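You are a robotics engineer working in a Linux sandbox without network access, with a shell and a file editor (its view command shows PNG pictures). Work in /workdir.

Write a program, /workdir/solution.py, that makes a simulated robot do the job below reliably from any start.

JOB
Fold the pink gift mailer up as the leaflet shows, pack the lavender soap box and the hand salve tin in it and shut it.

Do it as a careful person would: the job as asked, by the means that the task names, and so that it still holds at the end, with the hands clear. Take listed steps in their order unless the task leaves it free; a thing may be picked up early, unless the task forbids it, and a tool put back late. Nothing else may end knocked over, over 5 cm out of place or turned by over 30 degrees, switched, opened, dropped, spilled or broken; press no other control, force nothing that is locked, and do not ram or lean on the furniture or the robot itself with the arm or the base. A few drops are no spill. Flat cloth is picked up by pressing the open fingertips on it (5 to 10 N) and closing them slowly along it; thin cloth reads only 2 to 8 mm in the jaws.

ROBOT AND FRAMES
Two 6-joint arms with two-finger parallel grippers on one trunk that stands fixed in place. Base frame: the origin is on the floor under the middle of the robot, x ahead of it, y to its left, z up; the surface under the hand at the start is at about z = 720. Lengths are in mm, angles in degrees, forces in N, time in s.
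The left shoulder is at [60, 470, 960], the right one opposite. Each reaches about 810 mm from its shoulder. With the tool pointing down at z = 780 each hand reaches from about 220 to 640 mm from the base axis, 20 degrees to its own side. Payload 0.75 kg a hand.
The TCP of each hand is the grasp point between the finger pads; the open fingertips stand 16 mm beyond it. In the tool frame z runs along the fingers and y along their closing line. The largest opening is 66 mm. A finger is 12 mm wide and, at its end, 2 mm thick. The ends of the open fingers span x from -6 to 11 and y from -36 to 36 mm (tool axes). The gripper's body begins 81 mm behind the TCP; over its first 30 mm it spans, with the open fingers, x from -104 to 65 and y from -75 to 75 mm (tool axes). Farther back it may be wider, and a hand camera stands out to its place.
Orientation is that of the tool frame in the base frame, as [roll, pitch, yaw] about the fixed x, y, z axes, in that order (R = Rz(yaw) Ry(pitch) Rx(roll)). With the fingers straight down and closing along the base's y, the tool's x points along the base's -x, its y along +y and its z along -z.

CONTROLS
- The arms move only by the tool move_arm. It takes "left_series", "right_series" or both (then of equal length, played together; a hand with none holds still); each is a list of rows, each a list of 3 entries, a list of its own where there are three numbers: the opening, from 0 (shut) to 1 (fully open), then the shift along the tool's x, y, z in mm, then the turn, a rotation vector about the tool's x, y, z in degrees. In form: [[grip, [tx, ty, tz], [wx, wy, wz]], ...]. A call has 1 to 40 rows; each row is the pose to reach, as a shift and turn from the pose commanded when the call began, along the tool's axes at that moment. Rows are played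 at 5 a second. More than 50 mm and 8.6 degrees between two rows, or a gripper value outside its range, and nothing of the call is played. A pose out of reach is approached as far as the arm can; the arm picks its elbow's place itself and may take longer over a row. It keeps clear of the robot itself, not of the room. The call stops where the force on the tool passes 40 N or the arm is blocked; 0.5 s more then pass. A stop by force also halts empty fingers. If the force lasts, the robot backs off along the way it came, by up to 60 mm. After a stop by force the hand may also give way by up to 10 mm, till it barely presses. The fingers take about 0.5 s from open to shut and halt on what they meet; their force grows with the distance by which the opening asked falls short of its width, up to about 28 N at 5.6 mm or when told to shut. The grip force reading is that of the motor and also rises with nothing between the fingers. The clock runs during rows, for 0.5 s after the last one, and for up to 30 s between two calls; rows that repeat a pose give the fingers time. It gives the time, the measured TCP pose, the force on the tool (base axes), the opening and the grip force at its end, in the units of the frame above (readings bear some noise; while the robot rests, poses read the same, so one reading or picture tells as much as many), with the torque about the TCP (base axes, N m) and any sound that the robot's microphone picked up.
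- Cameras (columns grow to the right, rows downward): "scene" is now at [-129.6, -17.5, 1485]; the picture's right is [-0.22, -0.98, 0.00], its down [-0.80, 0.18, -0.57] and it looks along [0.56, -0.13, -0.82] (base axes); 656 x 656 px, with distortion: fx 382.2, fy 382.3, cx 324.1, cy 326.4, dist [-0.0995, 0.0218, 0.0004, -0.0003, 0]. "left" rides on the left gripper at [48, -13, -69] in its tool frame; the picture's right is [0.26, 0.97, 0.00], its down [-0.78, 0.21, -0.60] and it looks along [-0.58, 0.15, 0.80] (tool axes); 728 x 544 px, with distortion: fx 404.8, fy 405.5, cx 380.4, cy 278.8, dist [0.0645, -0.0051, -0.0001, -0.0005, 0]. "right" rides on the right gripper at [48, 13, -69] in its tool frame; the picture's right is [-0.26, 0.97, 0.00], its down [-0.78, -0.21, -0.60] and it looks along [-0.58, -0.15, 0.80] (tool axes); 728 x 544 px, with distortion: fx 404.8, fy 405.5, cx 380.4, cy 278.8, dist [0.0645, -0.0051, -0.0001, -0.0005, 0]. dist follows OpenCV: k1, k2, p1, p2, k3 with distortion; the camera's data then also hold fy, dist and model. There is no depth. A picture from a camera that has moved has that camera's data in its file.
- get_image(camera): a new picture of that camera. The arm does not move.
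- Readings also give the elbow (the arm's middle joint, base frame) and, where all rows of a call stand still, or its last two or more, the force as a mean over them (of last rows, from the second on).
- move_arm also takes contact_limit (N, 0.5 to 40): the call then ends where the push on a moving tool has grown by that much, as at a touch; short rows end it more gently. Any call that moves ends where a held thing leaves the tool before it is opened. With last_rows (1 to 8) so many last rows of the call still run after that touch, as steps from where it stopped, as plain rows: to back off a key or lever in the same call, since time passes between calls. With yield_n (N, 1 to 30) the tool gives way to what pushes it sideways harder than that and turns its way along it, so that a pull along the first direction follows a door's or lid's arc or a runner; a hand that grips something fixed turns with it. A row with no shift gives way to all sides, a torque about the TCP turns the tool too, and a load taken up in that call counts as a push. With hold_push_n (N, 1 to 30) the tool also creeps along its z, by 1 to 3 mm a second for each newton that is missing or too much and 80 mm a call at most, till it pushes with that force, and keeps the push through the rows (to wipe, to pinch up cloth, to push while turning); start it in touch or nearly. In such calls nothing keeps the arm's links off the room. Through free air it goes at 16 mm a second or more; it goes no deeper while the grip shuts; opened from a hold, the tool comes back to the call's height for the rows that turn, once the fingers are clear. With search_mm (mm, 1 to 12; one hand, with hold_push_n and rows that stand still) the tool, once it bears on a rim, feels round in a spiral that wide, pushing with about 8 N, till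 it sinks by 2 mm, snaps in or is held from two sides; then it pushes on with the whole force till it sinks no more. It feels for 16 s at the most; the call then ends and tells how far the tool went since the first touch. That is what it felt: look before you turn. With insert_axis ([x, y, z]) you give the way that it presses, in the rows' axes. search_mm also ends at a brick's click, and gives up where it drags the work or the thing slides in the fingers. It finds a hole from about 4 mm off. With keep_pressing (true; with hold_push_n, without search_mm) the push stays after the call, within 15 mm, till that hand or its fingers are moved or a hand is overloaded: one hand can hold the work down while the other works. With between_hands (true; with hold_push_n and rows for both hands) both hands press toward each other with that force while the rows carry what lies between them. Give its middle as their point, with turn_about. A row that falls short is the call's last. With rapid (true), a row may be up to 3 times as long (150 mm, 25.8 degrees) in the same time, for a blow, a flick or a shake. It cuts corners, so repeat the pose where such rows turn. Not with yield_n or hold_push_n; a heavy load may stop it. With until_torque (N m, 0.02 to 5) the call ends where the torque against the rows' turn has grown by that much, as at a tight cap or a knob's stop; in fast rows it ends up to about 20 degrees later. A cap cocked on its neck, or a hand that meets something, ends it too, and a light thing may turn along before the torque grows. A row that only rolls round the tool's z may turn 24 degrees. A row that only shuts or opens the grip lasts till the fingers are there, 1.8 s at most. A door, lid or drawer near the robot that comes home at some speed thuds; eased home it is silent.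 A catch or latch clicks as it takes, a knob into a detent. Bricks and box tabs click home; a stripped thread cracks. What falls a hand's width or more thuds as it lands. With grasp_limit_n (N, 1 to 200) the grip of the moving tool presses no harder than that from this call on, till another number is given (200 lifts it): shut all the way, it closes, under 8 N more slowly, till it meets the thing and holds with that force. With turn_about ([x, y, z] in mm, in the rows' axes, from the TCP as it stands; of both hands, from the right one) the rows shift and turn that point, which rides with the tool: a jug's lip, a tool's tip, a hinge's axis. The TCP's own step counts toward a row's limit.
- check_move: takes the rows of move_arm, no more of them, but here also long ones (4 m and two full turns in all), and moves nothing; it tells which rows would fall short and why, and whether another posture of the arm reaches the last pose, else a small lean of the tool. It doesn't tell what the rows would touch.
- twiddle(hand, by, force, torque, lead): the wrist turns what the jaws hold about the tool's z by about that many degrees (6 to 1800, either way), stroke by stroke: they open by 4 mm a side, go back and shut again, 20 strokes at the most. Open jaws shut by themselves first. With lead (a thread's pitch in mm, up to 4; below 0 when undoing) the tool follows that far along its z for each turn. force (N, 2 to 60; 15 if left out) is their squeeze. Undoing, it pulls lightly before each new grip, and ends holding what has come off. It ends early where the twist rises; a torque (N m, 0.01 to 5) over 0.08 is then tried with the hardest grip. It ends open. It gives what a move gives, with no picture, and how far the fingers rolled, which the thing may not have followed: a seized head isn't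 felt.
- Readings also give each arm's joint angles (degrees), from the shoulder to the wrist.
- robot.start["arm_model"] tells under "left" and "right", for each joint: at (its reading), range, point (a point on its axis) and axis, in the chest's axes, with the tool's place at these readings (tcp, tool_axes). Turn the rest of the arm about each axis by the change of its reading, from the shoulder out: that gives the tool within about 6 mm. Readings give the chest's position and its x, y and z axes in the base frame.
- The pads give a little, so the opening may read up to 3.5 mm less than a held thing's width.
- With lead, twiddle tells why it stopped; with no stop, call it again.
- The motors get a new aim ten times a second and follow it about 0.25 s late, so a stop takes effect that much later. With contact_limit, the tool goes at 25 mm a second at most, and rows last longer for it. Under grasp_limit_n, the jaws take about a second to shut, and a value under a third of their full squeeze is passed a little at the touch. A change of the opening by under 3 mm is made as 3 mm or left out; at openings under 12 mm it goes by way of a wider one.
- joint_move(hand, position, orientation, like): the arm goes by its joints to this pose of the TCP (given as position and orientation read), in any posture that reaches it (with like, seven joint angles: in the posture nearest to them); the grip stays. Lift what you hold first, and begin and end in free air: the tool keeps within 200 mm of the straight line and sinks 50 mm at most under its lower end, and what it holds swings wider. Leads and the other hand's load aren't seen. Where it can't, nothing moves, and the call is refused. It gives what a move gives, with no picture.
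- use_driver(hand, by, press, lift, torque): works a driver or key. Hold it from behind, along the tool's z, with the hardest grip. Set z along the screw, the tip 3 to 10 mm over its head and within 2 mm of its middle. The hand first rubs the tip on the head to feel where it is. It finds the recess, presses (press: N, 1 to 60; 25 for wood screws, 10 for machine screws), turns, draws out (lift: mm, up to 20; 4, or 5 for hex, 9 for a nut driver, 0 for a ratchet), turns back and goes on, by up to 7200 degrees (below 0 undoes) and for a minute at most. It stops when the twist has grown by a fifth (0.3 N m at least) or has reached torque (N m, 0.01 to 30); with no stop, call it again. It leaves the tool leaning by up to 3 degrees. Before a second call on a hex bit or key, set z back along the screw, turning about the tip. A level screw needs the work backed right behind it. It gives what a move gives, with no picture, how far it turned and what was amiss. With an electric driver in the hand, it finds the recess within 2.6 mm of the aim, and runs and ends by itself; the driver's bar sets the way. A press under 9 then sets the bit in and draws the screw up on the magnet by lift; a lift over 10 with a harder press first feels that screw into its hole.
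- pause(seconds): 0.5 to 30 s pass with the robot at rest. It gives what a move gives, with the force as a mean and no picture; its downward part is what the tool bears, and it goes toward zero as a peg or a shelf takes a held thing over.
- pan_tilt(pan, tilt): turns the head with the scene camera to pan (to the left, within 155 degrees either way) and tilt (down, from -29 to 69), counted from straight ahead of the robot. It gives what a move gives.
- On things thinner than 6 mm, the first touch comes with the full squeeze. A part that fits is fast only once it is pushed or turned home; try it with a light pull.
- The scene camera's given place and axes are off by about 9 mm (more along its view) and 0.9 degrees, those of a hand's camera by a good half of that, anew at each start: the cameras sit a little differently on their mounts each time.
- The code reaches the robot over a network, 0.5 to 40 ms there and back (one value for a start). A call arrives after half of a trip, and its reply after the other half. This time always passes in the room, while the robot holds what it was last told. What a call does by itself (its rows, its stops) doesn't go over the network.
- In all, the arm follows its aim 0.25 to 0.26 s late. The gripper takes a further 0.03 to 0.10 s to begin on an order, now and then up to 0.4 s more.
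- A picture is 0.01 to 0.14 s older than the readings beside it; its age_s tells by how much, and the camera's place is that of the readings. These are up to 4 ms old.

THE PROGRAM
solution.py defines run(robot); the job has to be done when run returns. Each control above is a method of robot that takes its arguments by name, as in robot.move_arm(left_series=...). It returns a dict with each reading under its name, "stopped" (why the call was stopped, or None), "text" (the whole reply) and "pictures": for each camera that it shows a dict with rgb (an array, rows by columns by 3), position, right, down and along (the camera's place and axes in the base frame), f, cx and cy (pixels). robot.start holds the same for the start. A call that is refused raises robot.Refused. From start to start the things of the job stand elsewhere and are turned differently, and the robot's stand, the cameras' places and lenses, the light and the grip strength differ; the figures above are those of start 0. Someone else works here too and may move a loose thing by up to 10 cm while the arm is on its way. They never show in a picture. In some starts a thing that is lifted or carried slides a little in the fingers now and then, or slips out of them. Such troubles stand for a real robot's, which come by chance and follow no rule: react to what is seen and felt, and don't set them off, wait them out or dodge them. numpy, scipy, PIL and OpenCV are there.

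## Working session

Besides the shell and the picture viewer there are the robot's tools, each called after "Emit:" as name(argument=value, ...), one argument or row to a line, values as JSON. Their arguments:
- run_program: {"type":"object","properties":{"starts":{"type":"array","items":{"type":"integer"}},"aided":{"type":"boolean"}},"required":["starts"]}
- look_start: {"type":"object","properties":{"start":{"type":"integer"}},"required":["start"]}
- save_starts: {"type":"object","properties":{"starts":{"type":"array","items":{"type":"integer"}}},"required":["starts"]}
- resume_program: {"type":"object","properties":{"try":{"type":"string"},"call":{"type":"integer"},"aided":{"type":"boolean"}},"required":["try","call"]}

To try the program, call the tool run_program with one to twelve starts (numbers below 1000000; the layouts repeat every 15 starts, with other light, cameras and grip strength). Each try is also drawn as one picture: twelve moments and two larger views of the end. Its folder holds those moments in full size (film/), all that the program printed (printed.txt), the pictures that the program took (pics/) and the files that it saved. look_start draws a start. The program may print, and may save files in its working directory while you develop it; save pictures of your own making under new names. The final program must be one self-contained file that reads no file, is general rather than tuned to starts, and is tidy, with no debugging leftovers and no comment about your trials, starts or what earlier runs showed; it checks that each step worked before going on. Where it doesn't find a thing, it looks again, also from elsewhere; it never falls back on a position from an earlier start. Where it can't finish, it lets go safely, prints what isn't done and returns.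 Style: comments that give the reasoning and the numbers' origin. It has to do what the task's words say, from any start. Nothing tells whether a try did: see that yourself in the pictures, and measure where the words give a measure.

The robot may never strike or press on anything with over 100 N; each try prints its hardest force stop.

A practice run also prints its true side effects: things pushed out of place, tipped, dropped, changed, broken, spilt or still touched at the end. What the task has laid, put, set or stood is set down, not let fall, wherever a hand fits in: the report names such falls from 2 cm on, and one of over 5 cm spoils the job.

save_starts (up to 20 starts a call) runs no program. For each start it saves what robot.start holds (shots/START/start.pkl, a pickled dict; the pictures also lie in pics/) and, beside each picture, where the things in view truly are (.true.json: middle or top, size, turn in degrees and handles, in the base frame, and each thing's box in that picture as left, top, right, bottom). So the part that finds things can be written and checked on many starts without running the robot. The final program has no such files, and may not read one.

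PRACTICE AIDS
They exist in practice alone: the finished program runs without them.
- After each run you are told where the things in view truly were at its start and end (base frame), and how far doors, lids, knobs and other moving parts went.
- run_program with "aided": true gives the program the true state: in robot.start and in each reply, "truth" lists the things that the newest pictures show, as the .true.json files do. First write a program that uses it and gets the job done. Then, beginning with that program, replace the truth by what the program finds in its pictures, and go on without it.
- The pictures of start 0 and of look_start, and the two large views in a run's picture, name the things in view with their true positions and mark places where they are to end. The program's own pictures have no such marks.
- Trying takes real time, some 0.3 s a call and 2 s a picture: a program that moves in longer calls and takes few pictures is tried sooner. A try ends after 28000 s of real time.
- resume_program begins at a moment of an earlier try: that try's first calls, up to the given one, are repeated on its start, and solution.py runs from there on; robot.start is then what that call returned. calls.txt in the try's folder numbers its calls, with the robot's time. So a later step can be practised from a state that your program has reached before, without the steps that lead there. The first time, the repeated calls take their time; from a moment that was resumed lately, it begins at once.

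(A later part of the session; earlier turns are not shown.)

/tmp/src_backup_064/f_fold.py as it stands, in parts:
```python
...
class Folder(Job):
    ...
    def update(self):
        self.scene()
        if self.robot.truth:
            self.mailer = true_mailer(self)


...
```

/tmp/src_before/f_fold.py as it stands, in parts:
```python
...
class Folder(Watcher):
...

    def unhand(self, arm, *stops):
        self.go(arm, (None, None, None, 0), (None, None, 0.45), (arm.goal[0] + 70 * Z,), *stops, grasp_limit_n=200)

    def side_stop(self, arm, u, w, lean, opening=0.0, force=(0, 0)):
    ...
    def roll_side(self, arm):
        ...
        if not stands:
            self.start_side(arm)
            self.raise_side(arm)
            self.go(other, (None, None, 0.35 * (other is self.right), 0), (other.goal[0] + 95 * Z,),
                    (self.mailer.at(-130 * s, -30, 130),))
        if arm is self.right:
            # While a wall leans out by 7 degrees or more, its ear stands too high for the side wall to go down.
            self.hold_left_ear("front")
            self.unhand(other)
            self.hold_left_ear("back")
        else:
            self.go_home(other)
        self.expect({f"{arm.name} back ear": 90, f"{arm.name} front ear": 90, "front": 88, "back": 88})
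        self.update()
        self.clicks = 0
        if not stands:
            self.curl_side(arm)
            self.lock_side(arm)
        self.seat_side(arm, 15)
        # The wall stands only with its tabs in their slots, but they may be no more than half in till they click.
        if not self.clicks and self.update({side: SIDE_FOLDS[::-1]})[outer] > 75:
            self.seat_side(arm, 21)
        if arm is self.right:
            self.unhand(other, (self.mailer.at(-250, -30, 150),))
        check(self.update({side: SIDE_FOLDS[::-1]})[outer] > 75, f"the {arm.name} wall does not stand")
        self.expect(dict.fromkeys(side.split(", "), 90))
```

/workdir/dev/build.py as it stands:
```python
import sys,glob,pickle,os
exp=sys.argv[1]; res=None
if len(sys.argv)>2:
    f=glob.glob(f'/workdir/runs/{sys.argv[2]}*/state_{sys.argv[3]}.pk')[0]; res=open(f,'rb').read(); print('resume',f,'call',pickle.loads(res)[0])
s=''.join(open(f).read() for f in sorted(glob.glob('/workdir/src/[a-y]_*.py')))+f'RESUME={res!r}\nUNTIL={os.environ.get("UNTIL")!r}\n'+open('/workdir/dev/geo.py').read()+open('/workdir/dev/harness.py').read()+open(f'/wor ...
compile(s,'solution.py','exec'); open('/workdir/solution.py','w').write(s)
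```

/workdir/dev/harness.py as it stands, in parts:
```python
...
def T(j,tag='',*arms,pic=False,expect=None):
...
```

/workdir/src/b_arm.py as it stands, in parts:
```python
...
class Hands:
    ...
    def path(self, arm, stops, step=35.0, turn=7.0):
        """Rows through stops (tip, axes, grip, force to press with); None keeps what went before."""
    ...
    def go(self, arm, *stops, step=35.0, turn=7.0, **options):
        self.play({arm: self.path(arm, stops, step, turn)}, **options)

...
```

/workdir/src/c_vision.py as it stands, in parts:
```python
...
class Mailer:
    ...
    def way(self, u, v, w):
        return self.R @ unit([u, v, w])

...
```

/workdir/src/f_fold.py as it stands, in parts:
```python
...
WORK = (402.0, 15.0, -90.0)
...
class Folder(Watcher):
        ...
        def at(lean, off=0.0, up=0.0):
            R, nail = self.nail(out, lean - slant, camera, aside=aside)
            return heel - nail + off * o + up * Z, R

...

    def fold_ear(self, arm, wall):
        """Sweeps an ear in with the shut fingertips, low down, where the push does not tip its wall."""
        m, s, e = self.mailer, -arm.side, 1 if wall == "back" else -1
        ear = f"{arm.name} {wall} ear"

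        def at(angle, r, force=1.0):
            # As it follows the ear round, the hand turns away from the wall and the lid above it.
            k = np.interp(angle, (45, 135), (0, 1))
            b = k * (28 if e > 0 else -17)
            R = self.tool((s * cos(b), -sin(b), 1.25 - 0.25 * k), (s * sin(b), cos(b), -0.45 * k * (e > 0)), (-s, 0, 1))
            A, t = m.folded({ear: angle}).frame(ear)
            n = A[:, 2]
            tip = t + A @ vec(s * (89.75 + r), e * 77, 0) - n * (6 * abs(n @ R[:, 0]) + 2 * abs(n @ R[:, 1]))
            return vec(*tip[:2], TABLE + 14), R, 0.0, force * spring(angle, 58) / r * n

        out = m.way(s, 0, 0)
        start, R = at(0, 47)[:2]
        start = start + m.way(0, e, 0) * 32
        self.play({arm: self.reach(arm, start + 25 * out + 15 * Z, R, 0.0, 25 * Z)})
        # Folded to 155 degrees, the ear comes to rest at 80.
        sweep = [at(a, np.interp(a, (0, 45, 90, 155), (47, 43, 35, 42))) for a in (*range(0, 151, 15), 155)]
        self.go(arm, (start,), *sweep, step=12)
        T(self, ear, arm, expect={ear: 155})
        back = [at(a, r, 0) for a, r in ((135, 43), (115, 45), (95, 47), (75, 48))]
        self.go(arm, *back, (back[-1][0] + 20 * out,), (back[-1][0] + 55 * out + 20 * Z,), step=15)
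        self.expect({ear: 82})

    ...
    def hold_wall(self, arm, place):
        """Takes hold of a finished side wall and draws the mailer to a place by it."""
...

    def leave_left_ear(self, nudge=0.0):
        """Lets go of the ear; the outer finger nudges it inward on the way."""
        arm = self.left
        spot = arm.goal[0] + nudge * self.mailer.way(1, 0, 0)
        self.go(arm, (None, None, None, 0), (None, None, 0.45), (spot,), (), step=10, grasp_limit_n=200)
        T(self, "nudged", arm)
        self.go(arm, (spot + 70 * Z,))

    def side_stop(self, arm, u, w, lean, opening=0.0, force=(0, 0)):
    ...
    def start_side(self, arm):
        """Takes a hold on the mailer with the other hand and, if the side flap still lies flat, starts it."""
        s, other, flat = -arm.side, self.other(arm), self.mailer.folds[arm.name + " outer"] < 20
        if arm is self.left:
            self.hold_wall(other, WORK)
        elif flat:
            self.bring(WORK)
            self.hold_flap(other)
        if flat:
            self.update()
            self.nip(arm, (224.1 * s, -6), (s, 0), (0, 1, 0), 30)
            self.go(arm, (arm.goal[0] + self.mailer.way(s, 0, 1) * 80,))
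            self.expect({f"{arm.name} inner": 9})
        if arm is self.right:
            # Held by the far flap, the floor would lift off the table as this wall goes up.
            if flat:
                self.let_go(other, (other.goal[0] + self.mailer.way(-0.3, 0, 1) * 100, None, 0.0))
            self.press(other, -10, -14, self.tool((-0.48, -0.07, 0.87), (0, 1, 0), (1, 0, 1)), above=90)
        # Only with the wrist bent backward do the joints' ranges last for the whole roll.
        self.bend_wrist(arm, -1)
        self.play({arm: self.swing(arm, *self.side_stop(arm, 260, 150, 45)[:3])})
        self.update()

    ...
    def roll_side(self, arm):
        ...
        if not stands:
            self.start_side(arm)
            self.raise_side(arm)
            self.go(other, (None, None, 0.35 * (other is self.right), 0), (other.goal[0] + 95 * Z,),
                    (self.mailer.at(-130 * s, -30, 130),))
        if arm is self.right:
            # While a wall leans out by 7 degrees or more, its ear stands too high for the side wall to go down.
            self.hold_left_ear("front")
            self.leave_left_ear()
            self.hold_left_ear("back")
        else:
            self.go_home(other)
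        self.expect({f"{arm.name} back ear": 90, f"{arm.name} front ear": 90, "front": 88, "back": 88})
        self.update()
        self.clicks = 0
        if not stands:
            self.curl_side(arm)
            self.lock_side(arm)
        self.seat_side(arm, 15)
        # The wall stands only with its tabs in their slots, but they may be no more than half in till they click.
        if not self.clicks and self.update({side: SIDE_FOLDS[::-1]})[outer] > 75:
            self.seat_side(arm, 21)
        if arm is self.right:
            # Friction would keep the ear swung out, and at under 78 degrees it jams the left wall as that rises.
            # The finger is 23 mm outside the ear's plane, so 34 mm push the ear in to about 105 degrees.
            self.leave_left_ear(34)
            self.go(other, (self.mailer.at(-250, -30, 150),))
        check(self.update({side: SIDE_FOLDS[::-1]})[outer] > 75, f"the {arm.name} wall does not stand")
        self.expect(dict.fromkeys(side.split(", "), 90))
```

```bash
cd /workdir && cat > /tmp/e.py <<'EOF'
import sys; sys.path.insert(0,'dev'); from ed import sub
sub('f_fold.py','''    def leave_left_ear(self, nudge=0.0):
        """Lets go of the ear; the outer finger nudges it inward on the way."""
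        arm = self.left
        spot = arm.goal[0] + nudge * self.mailer.way(1, 0, 0)
        self.go(arm, (None, None, None, 0), (None, None, 0.45), (spot,), (), step=10, grasp_limit_n=200)
        T(self, "nudged", arm)
        self.go(arm, (spot + 70 * Z,))
''','''    def unhand(self, arm, *stops):
        self.go(arm, (None, None, None, 0), (None, None, 0.45), (arm.goal[0] + 70 * Z,), *stops, grasp_limit_n=200)
''')
sub('f_fold.py','''            self.leave_left_ear()
''','''            self.unhand(other)
''')
sub('f_fold.py','''            # Friction would keep the ear swung out, and at under 78 degrees it jams the left wall as that rises.
            # The finger is 23 mm outside the ear's plane, so 34 mm push the ear in to about 105 degrees.
            self.leave_left_ear(34)
            self.go(other, (self.mailer.at(-250, -30, 150),))
''','''            self.unhand(other, (self.mailer.at(-250, -30, 150),))
''')
sub('f_fold.py','''            self.hold_wall(other, WORK)
        elif flat:''','''            self.hold_wall(other, WORK)
            if flat:
                # The back ear stays partly as it was held, swung out; at under 78 degrees it jams the rising wall.
                # It is pushed in again, but only so far that the finger does not get behind the front ear.
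                self.update()
                self.fold_ear(arm, "back", 120)
                self.go(arm, (arm.goal[0] + self.mailer.way(s, 0, 1) * 60,))
        elif flat:''')
sub('f_fold.py','''    def fold_ear(self, arm, wall):
        """Sweeps an ear in with the shut fingertips, low down, where the push does not tip its wall."""
''','''    def fold_ear(self, arm, wall, to=155):
        """Sweeps an ear in with the shut fingertips, low down, where the push does not tip its wall.

        Folded to 155 degrees, it comes to rest at 80."""
''')
sub('f_fold.py','''        # Folded to 155 degrees, the ear comes to rest at 80.
        sweep = [at(a, np.interp(a, (0, 45, 90, 155), (47, 43, 35, 42))) for a in (*range(0, 151, 15), 155)]
        self.go(arm, (start,), *sweep, step=12)
        T(self, ear, arm, expect={ear: 155})
        back = [at(a, r, 0) for a, r in ((135, 43), (115, 45), (95, 47), (75, 48))]
''','''        sweep = [at(a, np.interp(a, (0, 45, 90, 155), (47, 43, 35, 42))) for a in (*range(0, to, 15), to)]
        self.go(arm, (start,), *sweep, step=12)
        T(self, ear, arm, expect={ear: to})
        back = [at(a, r, 0) for a, r in ((135, 43), (115, 45), (95, 47), (75, 48)) if a < to - 10]
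''')
EOF
python3 /tmp/e.py; UNTIL=left python3 dev/build.py e40 115_start302 right; python3 dev/dry.py 2>&1 | cut -c1-250 | head -5
```

```text
resume /workdir/runs/115_start302/state_right.pk call 213
[218] left back ear: | l q [ 39 40 110 118 22 53] f+/left back ear:0 f-/left back ear:1 f+/left front ear:-5
   nip heel 0.0 slant -0.0
[229] nipped: | l q [ 38 36 103 2 39 -144] f+/left inner:-1 f-/left inner:-1
[230] tilted: | l q [ 49 49 79 -20 76 -123] cube/left wing:0
[238] under: | l q [ 14 36 118 -103 -45 126] f-/left inner:0
```

Emit:
resume_program(
  try="runs/115_start302",
  call=213,
  aided=true,
)

```text
start 302: the program ran to its end; ended at 606 s after 50 calls; force stops 0; side effects: none; picture: runs/121_start302/film.png
truly, at the start (base frame, mm): pink gift mailer middle [350.0, -28.0, 721.0], turned -55.0 degrees; lavender soap box middle [315.0, -350.0, 733.0], turned -93.0 degrees; pink gift mailer inside top [354.0, -26.0, 723.0], turned -55.0 degrees; hand salve tin middle [407.0, -362.0, 732.0], turned -97.0 degrees; pink gift mailer back wall middle [425.0, 24.0, 721.0], turned to -0.0 degrees (shut 90.0, open 0.0); pink gift mailer left outer wall middle [279.0, 74.0, 721.0], turned to -0.0 degrees (shut 90.0, open 0.0); pink gift mailer left back ear middle [357.0, 118.0, 721.0], turned to 0.0 degrees (shut 90.0, open 0.0); pink gift mailer left wall top middle [259.0, 103.0, 721.0], turned to 0.0 degrees (shut 90.0, open 0.0); pink gift mailer front wall middle [276.0, -80.0, 721.0], turned to 0.0 degrees (shut 90.0, open 0.0); pink gift mailer left front ear middle [211.0, 16.0, 721.0], turned to -0.0 degrees (shut 90.0, open 0.0); pink gift mailer lid middle [498.0, 74.0, 721.0], turned to -0.0 degrees (shut 90.0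, open 0.0); pink gift mailer left inner wall middle [239.0, 131.0, 721.0], turned to 0.0 degrees (shut 90.0, open 0.0); pink gift mailer left lid wing middle [438.0, 161.0, 721.0], turned to 0.0 degrees (shut 90.0, open 0.0); pink gift mailer right back ear middle [490.0, -73.0, 721.0], turned to 0.0 degrees (shut 90.0, open 0.0); pink gift mailer right outer wall middle [422.0, -131.0, 721.0], turned to -0.0 degrees (shut 90.0, open 0.0); pink gift mailer right front ear middle [344.0, -175.0, 721.0], turned to -0.0 degrees (shut 90.0, open 0.0)
truly, at the end (base frame, mm): pink gift mailer middle [407.0, 16.0, 721.0], turned -91.0 degrees; lavender soap box middle [315.0, -350.0, 733.0], turned -93.0 degrees; pink gift mailer inside top [411.0, 16.0, 723.0], turned -91.0 degrees; hand salve tin middle [407.0, -362.0, 732.0], turned -97.0 degrees; bamboo gift tray middle [360.0, -356.0, 725.0], turned -97.0 degrees; pink gift mailer left lid wing middle [469.0, 121.0, 843.0], turned to 0.0 degrees (shut 90.0, open 0.0); pink gift mailer left wall top middle [408.0, 106.0, 785.0], turned to 84.7 degrees (shut 90.0, open 0.0); pink gift mailer right lid wing middle [467.0, -90.0, 843.0], turned to -1.3 degrees (shut 90.0, open 0.0); pink gift mailer right wall top middle [406.0, -74.0, 785.0], turned to 82.6 degrees (shut 90.0, open 0.0); pink gift mailer left inner wall middle [408.0, 102.0, 754.0], turned to 94.6 degrees (shut 90.0, open 0.0); pink gift mailer left back ear middle [441.0, 106.0, 752.0], turned to 89.5 degrees (shut 90.0, open 0.0); pink gift mailer right outer wall middle [406.0, -78.0, 753.0], turned to 89.6 degrees (shut 90.0, open 0.0); pink gift mailer right inner wall middle [406.0, -71.0, 754.0], turned to 96.7 degrees (shut 90.0, open 0.0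); pink gift mailer tuck flap middle [470.0, 15.0, 927.0], turned to -1.1 degrees (shut 90.0, open 0.0); pink gift mailer lid middle [468.0, 15.0, 842.0], turned to -0.0 degrees (shut 90.0, open 0.0); pink gift mailer front wall middle [348.0, 17.0, 753.0], turned to 89.2 degrees (shut 90.0, open 0.0)
truly, parts that move: pink gift mailer back wall turns from 90 (shut) to 0 (open) degrees: -0 at the start, -0 to 91.1 on the way, 89.2 at the end; pink gift mailer left outer wall turns from 90 (shut) to 0 (open) degrees: -0 at the start, -0.1 to 89.9 on the way, 89.6 at the end; pink gift mailer left back ear turns from 90 (shut) to 0 (open) degrees: 0 at the start, 0 to 121.3 on the way, 89.5 at the end; pink gift mailer left wall top turns from 90 (shut) to 0 (open) degrees: 0 at the start, 0 to 99.1 on the way, 84.7 at the end; pink gift mailer front wall turns from 90 (shut) to 0 (open) degrees: 0 at the start, 0 to 89.2 on the way, 89.2 at the end; pink gift mailer left front ear turns from 90 (shut) to 0 (open) degrees: -0 at the start, -0 to 89.2 on the way, 89.2 at the end; pink gift mailer lid turns from 90 (shut) to 0 (open) degrees: -0 at the start, -0 to 0.1 on the way, -0 at the end; pink gift mailer left inner wall turns from 90 (shut) to 0 (open) degrees: 0 at the start, 0 to 104.6 on the way, 94.6 at the end
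```

```bash
cd /workdir && cat runs/121_start302/log.txt | cut -c1-260
```

```text
   see [403.2   7.  -86.8] 0.83 {'back': 90, 'left outer': 3, 'left top': -1, 'left inner': -1} err [-1.3 -1.2  0.2]
   see [402.5   6.8 -87.1] 0.83 {'back': 90} err [-1.9  0.  -0.3]
   see [402.3  12.9 -90.1] 0.84 {'back': 90} err [-1.2 -0.5 -0. ]
[221] left back ear: F=89 B=91 tuck=-1 lfe=89 lbe=121 rO=90 rT=83 rI=98 rW=-1 | off [-1.5 2.2] -0.5 | l miss [-0 1 -0] F [0 1 1] w 0 f+/left back ear:1 f+/left front ear:-3
   see [402.6  13.8 -90.4] 0.87 {'back': 90} err [-1.1 -0.4 -0.1]
   nip heel 0.0 slant 0.0
[233] nipped: lfe=85 lbe=81 lI=1 | off [-0.8 1.7] -0.0 | l miss [-2 0 0] F [-2 -0 15] w 65 f+/left outer:0 f+/left top:0 f-/left inner:-1
[234] tilted: lT=10 lI=23 | off [-0.8 1.7] -0.0 | l miss [-1 0 -0] F [-8 -3 18] w 63 f+/left back ear:-3 f+/left front ear:-5 f+/left outer:0 f+/left top:0 f-/left inner:-2 cube/left wing:0
   see [402.8  14.2 -90.4] 0.85 {'back': 90} err [-1.5 -0.4  0. ]
[243] under: lO=2 lT=8 lI=19 | off [1. 2.7] -0.5 | l miss [ 1 -1 3] F [-3 3 -1] w 0 f-/left inner:-2
[245] bent: B=89 lfe=89 lbe=89 lO=87 lT=84 lI=23 | off [1. 2.7] -0.5 | l miss [-0 -4 -6] F [-1 3 5] w 31 f+/left outer:0 f-/left inner:-0
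[246] astride: lI=20 | off [1. 2.7] -0.5 | l miss [-0 -4 -6] F [-1 -1 1] w 31 f+/left outer:1 f-/left inner:-0
   see [406.2  12.3 -90.8] 0.83 {'back': 88} err [ 0.5 -0.5  0.1]
[250] ridge: rI=97 lO=88 lT=99 lI=24 | off [-0.3 -0.5] -0.1 | l miss [ 1 -6 -8] F [-5 -4 23] w 33 f+/left outer:1 f-/left top:-0 f-/left inner:-0
[251] curl 22: lO=90 lI=57 | off [1.6 4.1] -0.9 | l miss [2 0 2] F [-2 -1 4] w 28 f+/left outer:-0 f-/left inner:0
MARK curlleft call 251 t 580.0
[253] squeezed: lT=76 lI=105 | off [-0.3 2.3] -0.6 tilt 0 z 727.0 | l miss [ 0 -2 0] F [ 3 2 -3] w 8 f+/left outer:-1 f+/left top:0 f-/left inner:-0
   MSG 255 heard: click, click
[255] slid 2 ff 5.6: lT=80 lI=100 | off [-1.5 0.5] -0.1 | l miss [-1 -3 -3] F [-1 0 9] w 9 f+/left outer:-0 f-/left inner:-0
[258] seated: lT=84 lI=95 | off [-1.9 0.5] -0.3 | l miss [-0 -1 -1] F [ 1 1 13] w 0 f+/left outer:0 f-/left outer:1 f+/left top:-1 f-/left top:0 f+/left inner:-1 f-/left inner:-0
   see [407.2  13.2 -90.8] 0.87 {'back': 89, 'left outer': 88, 'left top': 92, 'left inner': 90} err [ 0.6 -1.1  0.1]
[263] DONE the left wall: | off [-1.1 -0.6] -0.1
MARK left call 263 t 606.1
```

```bash
cd /workdir && python3 dev/final.py && cp solution.py dev/final_122.py
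```

```text
undefined set()
unused {'__init__', '_', 'run'}
lines 1731 longest 120 over 120: 0 False
```

Emit:
run_program(
  starts=[308,309,310,311,312,313,314,315,316,317],
)

```text
start 308: the program ran to its end; ended at 848 s after 371 calls; force stops 0; side effects: none; picture: runs/122_start308/film.png
truly, at the start (base frame, mm): pink gift mailer middle [353.0, 21.0, 721.0], turned -128.0 degrees; lavender soap box middle [321.0, -373.0, 733.0], turned -96.0 degrees; pink gift mailer inside top [356.0, 18.0, 723.0], turned -128.0 degrees; hand salve tin middle [412.0, -389.0, 732.0], turned -100.0 degrees; pink gift mailer front wall middle [282.0, 76.0, 721.0], turned to 0.0 degrees (shut 90.0, open 0.0); pink gift mailer left outer wall middle [430.0, 119.0, 721.0], turned to -0.0 degrees (shut 90.0, open 0.0); pink gift mailer back wall middle [425.0, -35.0, 721.0], turned to -0.0 degrees (shut 90.0, open 0.0); pink gift mailer left front ear middle [354.0, 167.0, 721.0], turned to -0.0 degrees (shut 90.0, open 0.0); pink gift mailer left wall top middle [452.0, 147.0, 721.0], turned to 0.0 degrees (shut 90.0, open 0.0); pink gift mailer left back ear middle [495.0, 57.0, 721.0], turned to 0.0 degrees (shut 90.0, open 0.0); pink gift mailer right outer wall middle [276.0, -78.0, 721.0], turned to -0.0 degrees (shut 90.0, open 0.0); pink gift mailer right front ear middle [212.0, -16.0, 721.0], turned to -0.0 degrees (shut 90.0, open 0.0); pink gift mailer right back ear middle [352.0, -126.0, 721.0], turned to 0.0 degrees (shut 90.0, open 0.0); pink gift mailer left inner wall middle [473.0, 174.0, 721.0], turned to 0.0 degrees (shut 90.0, open 0.0); pink gift mailer right wall top middle [255.0, -105.0, 721.0], turned to 0.0 degrees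 (shut 90.0, open 0.0); pink gift mailer lid middle [495.0, -90.0, 721.0], turned to -0.0 degrees (shut 90.0, open 0.0)
truly, at the end (base frame, mm): pink gift mailer middle [396.0, -12.0, 721.0], turned -89.0 degrees; pink gift mailer inside top [400.0, -12.0, 723.0], turned -89.0 degrees; bamboo gift tray middle [365.0, -381.0, 725.0], turned -100.0 degrees; pink gift mailer right wall top middle [399.0, -103.0, 785.0], turned to 83.9 degrees (shut 90.0, open 0.0); pink gift mailer right outer wall middle [399.0, -106.0, 753.0], turned to 89.6 degrees (shut 90.0, open 0.0); pink gift mailer left wall top middle [394.0, 78.0, 785.0], turned to 84.0 degrees (shut 90.0, open 0.0); pink gift mailer right lid wing middle [398.0, -94.0, 761.0], turned to 90.9 degrees (shut 90.0, open 0.0); pink gift mailer right inner wall middle [399.0, -99.0, 754.0], turned to 95.4 degrees (shut 90.0, open 0.0); pink gift mailer left front ear middle [361.0, 77.0, 752.0], turned to 89.5 degrees (shut 90.0, open 0.0); pink gift mailer left outer wall middle [394.0, 81.0, 753.0], turned to 89.6 degrees (shut 90.0, open 0.0); pink gift mailer left lid wing middle [394.0, 69.0, 761.0], turned to 90.6 degrees (shut 90.0, open 0.0); pink gift mailer left inner wall middle [394.0, 74.0, 754.0], turned to 95.3 degrees (shut 90.0, open 0.0); pink gift mailer left back ear middle [426.0, 78.0, 751.0], turned to 89.5 degrees (shut 90.0, open 0.0); pink gift mailer lid middle [397.0, -12.0, 784.0], turned to 88.9 degrees (shut 90.0, open 0.0); pink gift mailer tuck flap middle [340.0, -14.0, 756.0], turned to 90.7 degrees (shut 90.0, open 0.0); pink gift mailer front wall middle [337.0, -14.0, 753.0], turned to 89.2 degrees (shut 90.0, open 0.0)
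truly, parts that move: pink gift mailer front wall turns from 90 (shut) to 0 (open) degrees: 0 at the start, 0 to 148.9 on the way, 89.2 at the end; pink gift mailer left outer wall turns from 90 (shut) to 0 (open) degrees: -0 at the start, -3.6 to 90.4 on the way, 89.6 at the end; pink gift mailer back wall turns from 90 (shut) to 0 (open) degrees: -0 at the start, -0 to 140.2 on the way, 91.2 at the end; pink gift mailer left front ear turns from 90 (shut) to 0 (open) degrees: -0 at the start, -29.5 to 165.4 on the way, 89.5 at the end; pink gift mailer left wall top turns from 90 (shut) to 0 (open) degrees: 0 at the start, -1.1 to 99.3 on the way, 84 at the end; pink gift mailer left back ear turns from 90 (shut) to 0 (open) degrees: 0 at the start, -8.5 to 160.2 on the way, 89.5 at the end; pink gift mailer right outer wall turns from 90 (shut) to 0 (open) degrees: -0 at the start, -0 to 90.4 on the way, 89.6 at the end; pink gift mailer right front ear turns from 90 (shut) to 0 (open) degrees: -0 at the start, -29.5 to 159.1 on the way, 89.5 at the end
The mailer is folded, packed and shut.

start 309: the program ran to its end; ended at 831 s after 362 calls; force stops 0; side effects: none; picture: runs/122_start309/film.png
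truly, at the start (base frame, mm): pink gift mailer middle [304.0, -26.0, 721.0], turned -100.0 degrees; lavender soap box middle [317.0, -348.0, 733.0], turned -84.0 degrees; pink gift mailer inside top [308.0, -27.0, 723.0], turned -100.0 degrees; hand salve tin middle [410.0, -345.0, 732.0], turned -88.0 degrees; pink gift mailer front wall middle [216.0, -10.0, 721.0], turned to 0.0 degrees (shut 90.0, open 0.0); pink gift mailer back wall middle [394.0, -43.0, 721.0], turned to -0.0 degrees (shut 90.0, open 0.0); pink gift mailer right outer wall middle [282.0, -149.0, 721.0], turned to -0.0 degrees (shut 90.0, open 0.0); pink gift mailer left outer wall middle [327.0, 97.0, 721.0], turned to -0.0 degrees (shut 90.0, open 0.0); pink gift mailer left front ear middle [238.0, 104.0, 721.0], turned to -0.0 degrees (shut 90.0, open 0.0); pink gift mailer right back ear middle [371.0, -157.0, 721.0], turned to 0.0 degrees (shut 90.0, open 0.0); pink gift mailer left back ear middle [413.0, 72.0, 721.0], turned to 0.0 degrees (shut 90.0, open 0.0); pink gift mailer right wall top middle [275.0, -184.0, 721.0], turned to 0.0 degrees (shut 90.0, open 0.0); pink gift mailer left wall top middle [333.0, 131.0, 721.0], turned to 0.0 degrees (shut 90.0, open 0.0); bamboo gift tray middle [362.0, -347.0, 725.0], turned -88.0 degrees; pink gift mailer right inner wall middle [269.0, -217.0, 721.0], turned to 0.0 degrees (shut 90.0, open 0.0); pink gift mailer left inner wall middle [340.0, 165.0, 721.0], turned to 0.0 degrees (shut 90.0, open 0.0)
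truly, at the end (base frame, mm): pink gift mailer middle [391.0, -17.0, 721.0], turned -91.0 degrees; pink gift mailer inside top [395.0, -17.0, 723.0], turned -91.0 degrees; bamboo gift tray middle [362.0, -347.0, 725.0], turned -88.0 degrees; pink gift mailer right wall top middle [390.0, -107.0, 785.0], turned to 86.6 degrees (shut 90.0, open 0.0); pink gift mailer right front ear middle [356.0, -106.0, 752.0], turned to 89.5 degrees (shut 90.0, open 0.0); pink gift mailer right outer wall middle [390.0, -110.0, 753.0], turned to 89.6 degrees (shut 90.0, open 0.0); pink gift mailer right inner wall middle [390.0, -103.0, 754.0], turned to 92.8 degrees (shut 90.0, open 0.0); pink gift mailer right lid wing middle [390.0, -99.0, 759.0], turned to 90.6 degrees (shut 90.0, open 0.0); pink gift mailer left wall top middle [392.0, 73.0, 785.0], turned to 85.7 degrees (shut 90.0, open 0.0); pink gift mailer right back ear middle [422.0, -107.0, 751.0], turned to 89.5 degrees (shut 90.0, open 0.0); pink gift mailer left outer wall middle [392.0, 77.0, 753.0], turned to 89.6 degrees (shut 90.0, open 0.0); pink gift mailer left inner wall middle [392.0, 70.0, 754.0], turned to 93.6 degrees (shut 90.0, open 0.0); pink gift mailer left lid wing middle [393.0, 65.0, 759.0], turned to 91.4 degrees (shut 90.0, open 0.0); pink gift mailer left back ear middle [424.0, 73.0, 751.0], turned to 89.5 degrees (shut 90.0, open 0.0); pink gift mailer lid middle [391.0, -17.0, 782.0], turned to 91.1 degrees (shut 90.0, open 0.0); pink gift mailer front wall middle [331.0, -16.0, 753.0], turned to 89.2 degrees (shut 90.0, open 0.0)
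truly, parts that move: pink gift mailer front wall turns from 90 (shut) to 0 (open) degrees: 0 at the start, 0 to 150.3 on the way, 89.2 at the end; pink gift mailer back wall turns from 90 (shut) to 0 (open) degrees: -0 at the start, -0 to 140.8 on the way, 91.2 at the end; pink gift mailer right outer wall turns from 90 (shut) to 0 (open) degrees: -0 at the start, -0.1 to 90.4 on the way, 89.6 at the end; pink gift mailer left outer wall turns from 90 (shut) to 0 (open) degrees: -0 at the start, -7.4 to 90.2 on the way, 89.6 at the end; pink gift mailer left front ear turns from 90 (shut) to 0 (open) degrees: -0 at the start, -35.2 to 166.5 on the way, 89.5 at the end; pink gift mailer right back ear turns from 90 (shut) to 0 (open) degrees: 0 at the start, -44.1 to 156.7 on the way, 89.5 at the end; pink gift mailer left back ear turns from 90 (shut) to 0 (open) degrees: 0 at the start, -10 to 160.2 on the way, 89.5 at the end; pink gift mailer right wall top turns from 90 (shut) to 0 (open) degrees: 0 at the start, 0 to 99.1 on the way, 86.6 at the end
The mailer is folded, packed and shut.

start 310: the program ran to its end; ended at 851 s after 373 calls; force stops 0; side effects: none; picture: runs/122_start310/film.png
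truly, at the start (base frame, mm): pink gift mailer middle [335.0, 12.0, 721.0], turned -65.0 degrees; lavender soap box middle [337.0, -379.0, 733.0], turned -92.0 degrees; pink gift mailer inside top [338.0, 14.0, 723.0], turned -65.0 degrees; hand salve tin middle [430.0, -389.0, 732.0], turned -96.0 degrees; pink gift mailer front wall middle [253.0, -26.0, 721.0], turned to 0.0 degrees (shut 90.0, open 0.0); bamboo gift tray middle [382.0, -384.0, 725.0], turned -96.0 degrees; outer shower door middle [168.0, -645.0, 944.0], slid to 0.0 (shut 0.0, open 580.0); pink gift mailer left front ear middle [205.0, 80.0, 721.0], turned to -0.0 degrees (shut 90.0, open 0.0); pink gift mailer left outer wall middle [282.0, 126.0, 721.0], turned to -0.0 degrees (shut 90.0, open 0.0); pink gift mailer back wall middle [417.0, 50.0, 721.0], turned to -0.0 degrees (shut 90.0, open 0.0); pink gift mailer left wall top middle [268.0, 157.0, 721.0], turned to 0.0 degrees (shut 90.0, open 0.0); pink gift mailer right front ear middle [303.0, -131.0, 721.0], turned to -0.0 degrees (shut 90.0, open 0.0); pink gift mailer right outer wall middle [387.0, -101.0, 721.0], turned to -0.0 degrees (shut 90.0, open 0.0); pink gift mailer left back ear middle [367.0, 155.0, 721.0], turned to 0.0 degrees (shut 90.0, open 0.0); pink gift mailer left inner wall middle [253.0, 188.0, 721.0], turned to 0.0 degrees (shut 90.0, open 0.0); pink gift mailer right wall top middle [402.0, -133.0, 721.0], turned to 0.0 degrees (shut 90.0, open 0.0)
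truly, at the end (base frame, mm): pink gift mailer middle [386.0, -12.0, 721.0], turned -90.0 degrees; pink gift mailer inside top [390.0, -12.0, 723.0], turned -90.0 degrees; bamboo gift tray middle [382.0, -384.0, 725.0], turned -96.0 degrees; pink gift mailer right wall top middle [387.0, -103.0, 785.0], turned to 83.2 degrees (shut 90.0, open 0.0); pink gift mailer right front ear middle [354.0, -103.0, 752.0], turned to 89.5 degrees (shut 90.0, open 0.0); pink gift mailer right outer wall middle [387.0, -106.0, 753.0], turned to 89.6 degrees (shut 90.0, open 0.0); pink gift mailer right lid wing middle [387.0, -94.0, 761.0], turned to 90.5 degrees (shut 90.0, open 0.0); pink gift mailer right inner wall middle [387.0, -99.0, 754.0], turned to 96.1 degrees (shut 90.0, open 0.0); pink gift mailer left wall top middle [386.0, 78.0, 785.0], turned to 90.2 degrees (shut 90.0, open 0.0); pink gift mailer right back ear middle [419.0, -102.0, 751.0], turned to 89.5 degrees (shut 90.0, open 0.0); pink gift mailer left outer wall middle [386.0, 81.0, 753.0], turned to 89.6 degrees (shut 90.0, open 0.0); pink gift mailer left lid wing middle [386.0, 69.0, 761.0], turned to 90.5 degrees (shut 90.0, open 0.0); pink gift mailer left inner wall middle [386.0, 74.0, 753.0], turned to 89.1 degrees (shut 90.0, open 0.0); pink gift mailer left back ear middle [418.0, 78.0, 751.0], turned to 89.5 degrees (shut 90.0, open 0.0); pink gift mailer lid middle [387.0, -12.0, 784.0], turned to 88.9 degrees (shut 90.0, open 0.0); pink gift mailer tuck flap middle [330.0, -13.0, 756.0], turned to 90.7 degrees (shut 90.0, open 0.0)
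truly, parts that move: pink gift mailer front wall turns from 90 (shut) to 0 (open) degrees: 0 at the start, 0 to 148.5 on the way, 89.2 at the end; outer shower door slides from 0 (shut) to 580 (open) mm: 0 at the start, 0 to 0 on the way, 0 at the end; pink gift mailer left front ear turns from 90 (shut) to 0 (open) degrees: -0 at the start, -28.1 to 162.5 on the way, 89.4 at the end; pink gift mailer left outer wall turns from 90 (shut) to 0 (open) degrees: -0 at the start, -6 to 90.4 on the way, 89.6 at the end; pink gift mailer back wall turns from 90 (shut) to 0 (open) degrees: -0 at the start, -0 to 143.1 on the way, 91.2 at the end; pink gift mailer left wall top turns from 90 (shut) to 0 (open) degrees: 0 at the start, -0.4 to 99.1 on the way, 90.2 at the end; pink gift mailer right front ear turns from 90 (shut) to 0 (open) degrees: -0 at the start, -28.1 to 160.4 on the way, 89.5 at the end; pink gift mailer right outer wall turns from 90 (shut) to 0 (open) degrees: -0 at the start, -0.1 to 90.6 on the way, 89.6 at the end
The mailer is folded, packed and shut.

start 311: the program ran to its end; ended at 718 s after 342 calls; force stops 0; side effects: none; picture: runs/122_start311/film.png
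truly, at the start (base frame, mm): pink gift mailer middle [308.0, -51.0, 721.0], turned -116.0 degrees; lavender soap box middle [306.0, -375.0, 733.0], turned -84.0 degrees; pink gift mailer inside top [312.0, -52.0, 723.0], turned -116.0 degrees; hand salve tin middle [399.0, -371.0, 732.0], turned -88.0 degrees; pink gift mailer left outer wall middle [362.0, 62.0, 721.0], turned to -0.0 degrees (shut 90.0, open 0.0); pink gift mailer back wall middle [390.0, -90.0, 721.0], turned to -0.0 degrees (shut 90.0, open 0.0); pink gift mailer left back ear middle [439.0, 15.0, 721.0], turned to 0.0 degrees (shut 90.0, open 0.0); pink gift mailer left wall top middle [378.0, 93.0, 721.0], turned to 0.0 degrees (shut 90.0, open 0.0); pink gift mailer front wall middle [227.0, -11.0, 721.0], turned to 0.0 degrees (shut 90.0, open 0.0); pink gift mailer left front ear middle [278.0, 93.0, 721.0], turned to -0.0 degrees (shut 90.0, open 0.0); pink gift mailer left inner wall middle [392.0, 124.0, 721.0], turned to 0.0 degrees (shut 90.0, open 0.0); pink gift mailer lid middle [470.0, -129.0, 721.0], turned to -0.0 degrees (shut 90.0, open 0.0); pink gift mailer left lid wing middle [516.0, -34.0, 721.0], turned to 0.0 degrees (shut 90.0, open 0.0); pink gift mailer right outer wall middle [254.0, -163.0, 721.0], turned to -0.0 degrees (shut 90.0, open 0.0); pink gift mailer right back ear middle [338.0, -194.0, 721.0], turned to 0.0 degrees (shut 90.0, open 0.0); pink gift mailer right wall top middle [238.0, -195.0, 721.0], turned to 0.0 degrees (shut 90.0, open 0.0)
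truly, at the end (base frame, mm): pink gift mailer middle [385.0, -15.0, 721.0], turned -91.0 degrees; lavender soap box middle [342.0, -287.0, 737.0], turned -41.0 degrees; pink gift mailer inside top [389.0, -15.0, 723.0], turned -91.0 degrees; hand salve tin middle [399.0, -371.0, 732.0], turned -88.0 degrees; bamboo gift tray middle [351.0, -373.0, 725.0], turned -88.0 degrees; pink gift mailer right lid wing middle [443.0, -122.0, 843.0], turned to 0.1 degrees (shut 90.0, open 0.0); pink gift mailer right wall top middle [383.0, -105.0, 785.0], turned to 84.4 degrees (shut 90.0, open 0.0); pink gift mailer left lid wing middle [448.0, 89.0, 843.0], turned to 0.0 degrees (shut 90.0, open 0.0); pink gift mailer right front ear middle [350.0, -104.0, 752.0], turned to 89.5 degrees (shut 90.0, open 0.0); pink gift mailer right outer wall middle [383.0, -109.0, 753.0], turned to 89.6 degrees (shut 90.0, open 0.0); pink gift mailer right inner wall middle [383.0, -101.0, 754.0], turned to 94.9 degrees (shut 90.0, open 0.0); pink gift mailer left wall top middle [387.0, 75.0, 785.0], turned to 87.1 degrees (shut 90.0, open 0.0); pink gift mailer right back ear middle [416.0, -106.0, 752.0], turned to 89.5 degrees (shut 90.0, open 0.0); pink gift mailer left front ear middle [354.0, 76.0, 752.0], turned to 89.5 degrees (shut 90.0, open 0.0); pink gift mailer left outer wall middle [387.0, 79.0, 753.0], turned to 89.6 degrees (shut 90.0, open 0.0); pink gift mailer left inner wall middle [387.0, 71.0, 754.0], turned to 92.2 degrees (shut 90.0, open 0.0)
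truly, parts that move: pink gift mailer left outer wall turns from 90 (shut) to 0 (open) degrees: -0 at the start, -5.7 to 90.3 on the way, 89.6 at the end; pink gift mailer back wall turns from 90 (shut) to 0 (open) degrees: -0 at the start, -0 to 141.2 on the way, 89.3 at the end; pink gift mailer left back ear turns from 90 (shut) to 0 (open) degrees: 0 at the start, -10.7 to 160.4 on the way, 89.5 at the end; pink gift mailer left wall top turns from 90 (shut) to 0 (open) degrees: 0 at the start, -1.2 to 99.3 on the way, 87.1 at the end; pink gift mailer front wall turns from 90 (shut) to 0 (open) degrees: 0 at the start, 0 to 149.3 on the way, 89.7 at the end; pink gift mailer left front ear turns from 90 (shut) to 0 (open) degrees: -0 at the start, -31.3 to 162.2 on the way, 89.5 at the end; pink gift mailer left inner wall turns from 90 (shut) to 0 (open) degrees: 0 at the start, 0 to 106.5 on the way, 92.2 at the end; pink gift mailer lid turns from 90 (shut) to 0 (open) degrees: -0 at the start, -6.5 to -0 on the way, -0.2 at the end
Trouble with packing the soap at 672 s: the lavender soap box is gone from where it was seen.
Trouble with packing the soap at 685 s: the lavender soap box is gone from where it was seen.
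Trouble with packing the soap at 698 s: the lavender soap box is gone from where it was seen.
Trouble with packing the soap at 711 s: the lavender soap box is gone from where it was seen.
Not done: packing the soap, packing the tin, the right wing, the left wing, shutting the lid.

start 312: the program ran to its end; ended at 850 s after 368 calls; force stops 0; side effects: none; picture: runs/122_start312/film.png
truly, at the start (base frame, mm): pink gift mailer middle [321.0, -16.0, 721.0], turned -89.0 degrees; lavender soap box middle [329.0, -363.0, 733.0], turned -86.0 degrees; pink gift mailer inside top [325.0, -16.0, 723.0], turned -89.0 degrees; hand salve tin middle [422.0, -363.0, 732.0], turned -90.0 degrees; pink gift mailer back wall middle [411.0, -15.0, 721.0], turned to -0.0 degrees (shut 90.0, open 0.0); outer shower door middle [168.0, -645.0, 944.0], slid to 0.0 (shut 0.0, open 580.0); pink gift mailer front wall middle [231.0, -18.0, 721.0], turned to 0.0 degrees (shut 90.0, open 0.0); pink gift mailer right outer wall middle [322.0, -141.0, 721.0], turned to -0.0 degrees (shut 90.0, open 0.0); pink gift mailer left outer wall middle [319.0, 109.0, 721.0], turned to -0.0 degrees (shut 90.0, open 0.0); pink gift mailer right back ear middle [411.0, -131.0, 721.0], turned to 0.0 degrees (shut 90.0, open 0.0); pink gift mailer left back ear middle [408.0, 101.0, 721.0], turned to 0.0 degrees (shut 90.0, open 0.0); pink gift mailer lid middle [500.0, -14.0, 721.0], turned to -0.0 degrees (shut 90.0, open 0.0); pink gift mailer right wall top middle [323.0, -176.0, 721.0], turned to 0.0 degrees (shut 90.0, open 0.0); bamboo gift tray middle [374.0, -363.0, 725.0], turned -90.0 degrees; pink gift mailer left wall top middle [319.0, 144.0, 721.0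], turned to 0.0 degrees (shut 90.0, open 0.0); pink gift mailer right front ear middle [233.0, -134.0, 721.0], turned to -0.0 degrees (shut 90.0, open 0.0)
truly, at the end (base frame, mm): pink gift mailer middle [384.0, -12.0, 721.0], turned -92.0 degrees; pink gift mailer inside top [388.0, -13.0, 723.0], turned -92.0 degrees; bamboo gift tray middle [374.0, -363.0, 725.0], turned -90.0 degrees; pink gift mailer right wall top middle [382.0, -103.0, 785.0], turned to 83.8 degrees (shut 90.0, open 0.0); pink gift mailer right front ear middle [348.0, -102.0, 752.0], turned to 89.5 degrees (shut 90.0, open 0.0); pink gift mailer right outer wall middle [382.0, -106.0, 753.0], turned to 89.6 degrees (shut 90.0, open 0.0); pink gift mailer right lid wing middle [381.0, -94.0, 762.0], turned to 90.6 degrees (shut 90.0, open 0.0); pink gift mailer right inner wall middle [382.0, -99.0, 754.0], turned to 95.6 degrees (shut 90.0, open 0.0); pink gift mailer left wall top middle [387.0, 78.0, 785.0], turned to 85.7 degrees (shut 90.0, open 0.0); pink gift mailer right back ear middle [414.0, -103.0, 751.0], turned to 89.5 degrees (shut 90.0, open 0.0); pink gift mailer left outer wall middle [387.0, 81.0, 753.0], turned to 89.6 degrees (shut 90.0, open 0.0); pink gift mailer left lid wing middle [386.0, 69.0, 762.0], turned to 90.6 degrees (shut 90.0, open 0.0); pink gift mailer left inner wall middle [387.0, 74.0, 754.0], turned to 93.6 degrees (shut 90.0, open 0.0); pink gift mailer left back ear middle [419.0, 77.0, 751.0], turned to 89.5 degrees (shut 90.0, open 0.0); pink gift mailer lid middle [385.0, -12.0, 785.0], turned to 88.4 degrees (shut 90.0, open 0.0); pink gift mailer tuck flap middle [328.0, -11.0, 757.0], turned to 91.2 degrees (shut 90.0, open 0.0)
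truly, parts that move: pink gift mailer back wall turns from 90 (shut) to 0 (open) degrees: -0 at the start, -0 to 142.2 on the way, 91.2 at the end; outer shower door slides from 0 (shut) to 580 (open) mm: 0 at the start, 0 to 0 on the way, 0 at the end; pink gift mailer front wall turns from 90 (shut) to 0 (open) degrees: 0 at the start, 0 to 147.4 on the way, 89.2 at the end; pink gift mailer right outer wall turns from 90 (shut) to 0 (open) degrees: -0 at the start, -0.1 to 91 on the way, 89.6 at the end; pink gift mailer left outer wall turns from 90 (shut) to 0 (open) degrees: -0 at the start, -5.6 to 90.2 on the way, 89.6 at the end; pink gift mailer right back ear turns from 90 (shut) to 0 (open) degrees: 0 at the start, -45.5 to 156.5 on the way, 89.5 at the end; pink gift mailer left back ear turns from 90 (shut) to 0 (open) degrees: 0 at the start, -12.8 to 158.5 on the way, 89.5 at the end; pink gift mailer lid turns from 90 (shut) to 0 (open) degrees: -0 at the start, -2 to 88.4 on the way, 88.4 at the end
The mailer is folded, packed and shut.

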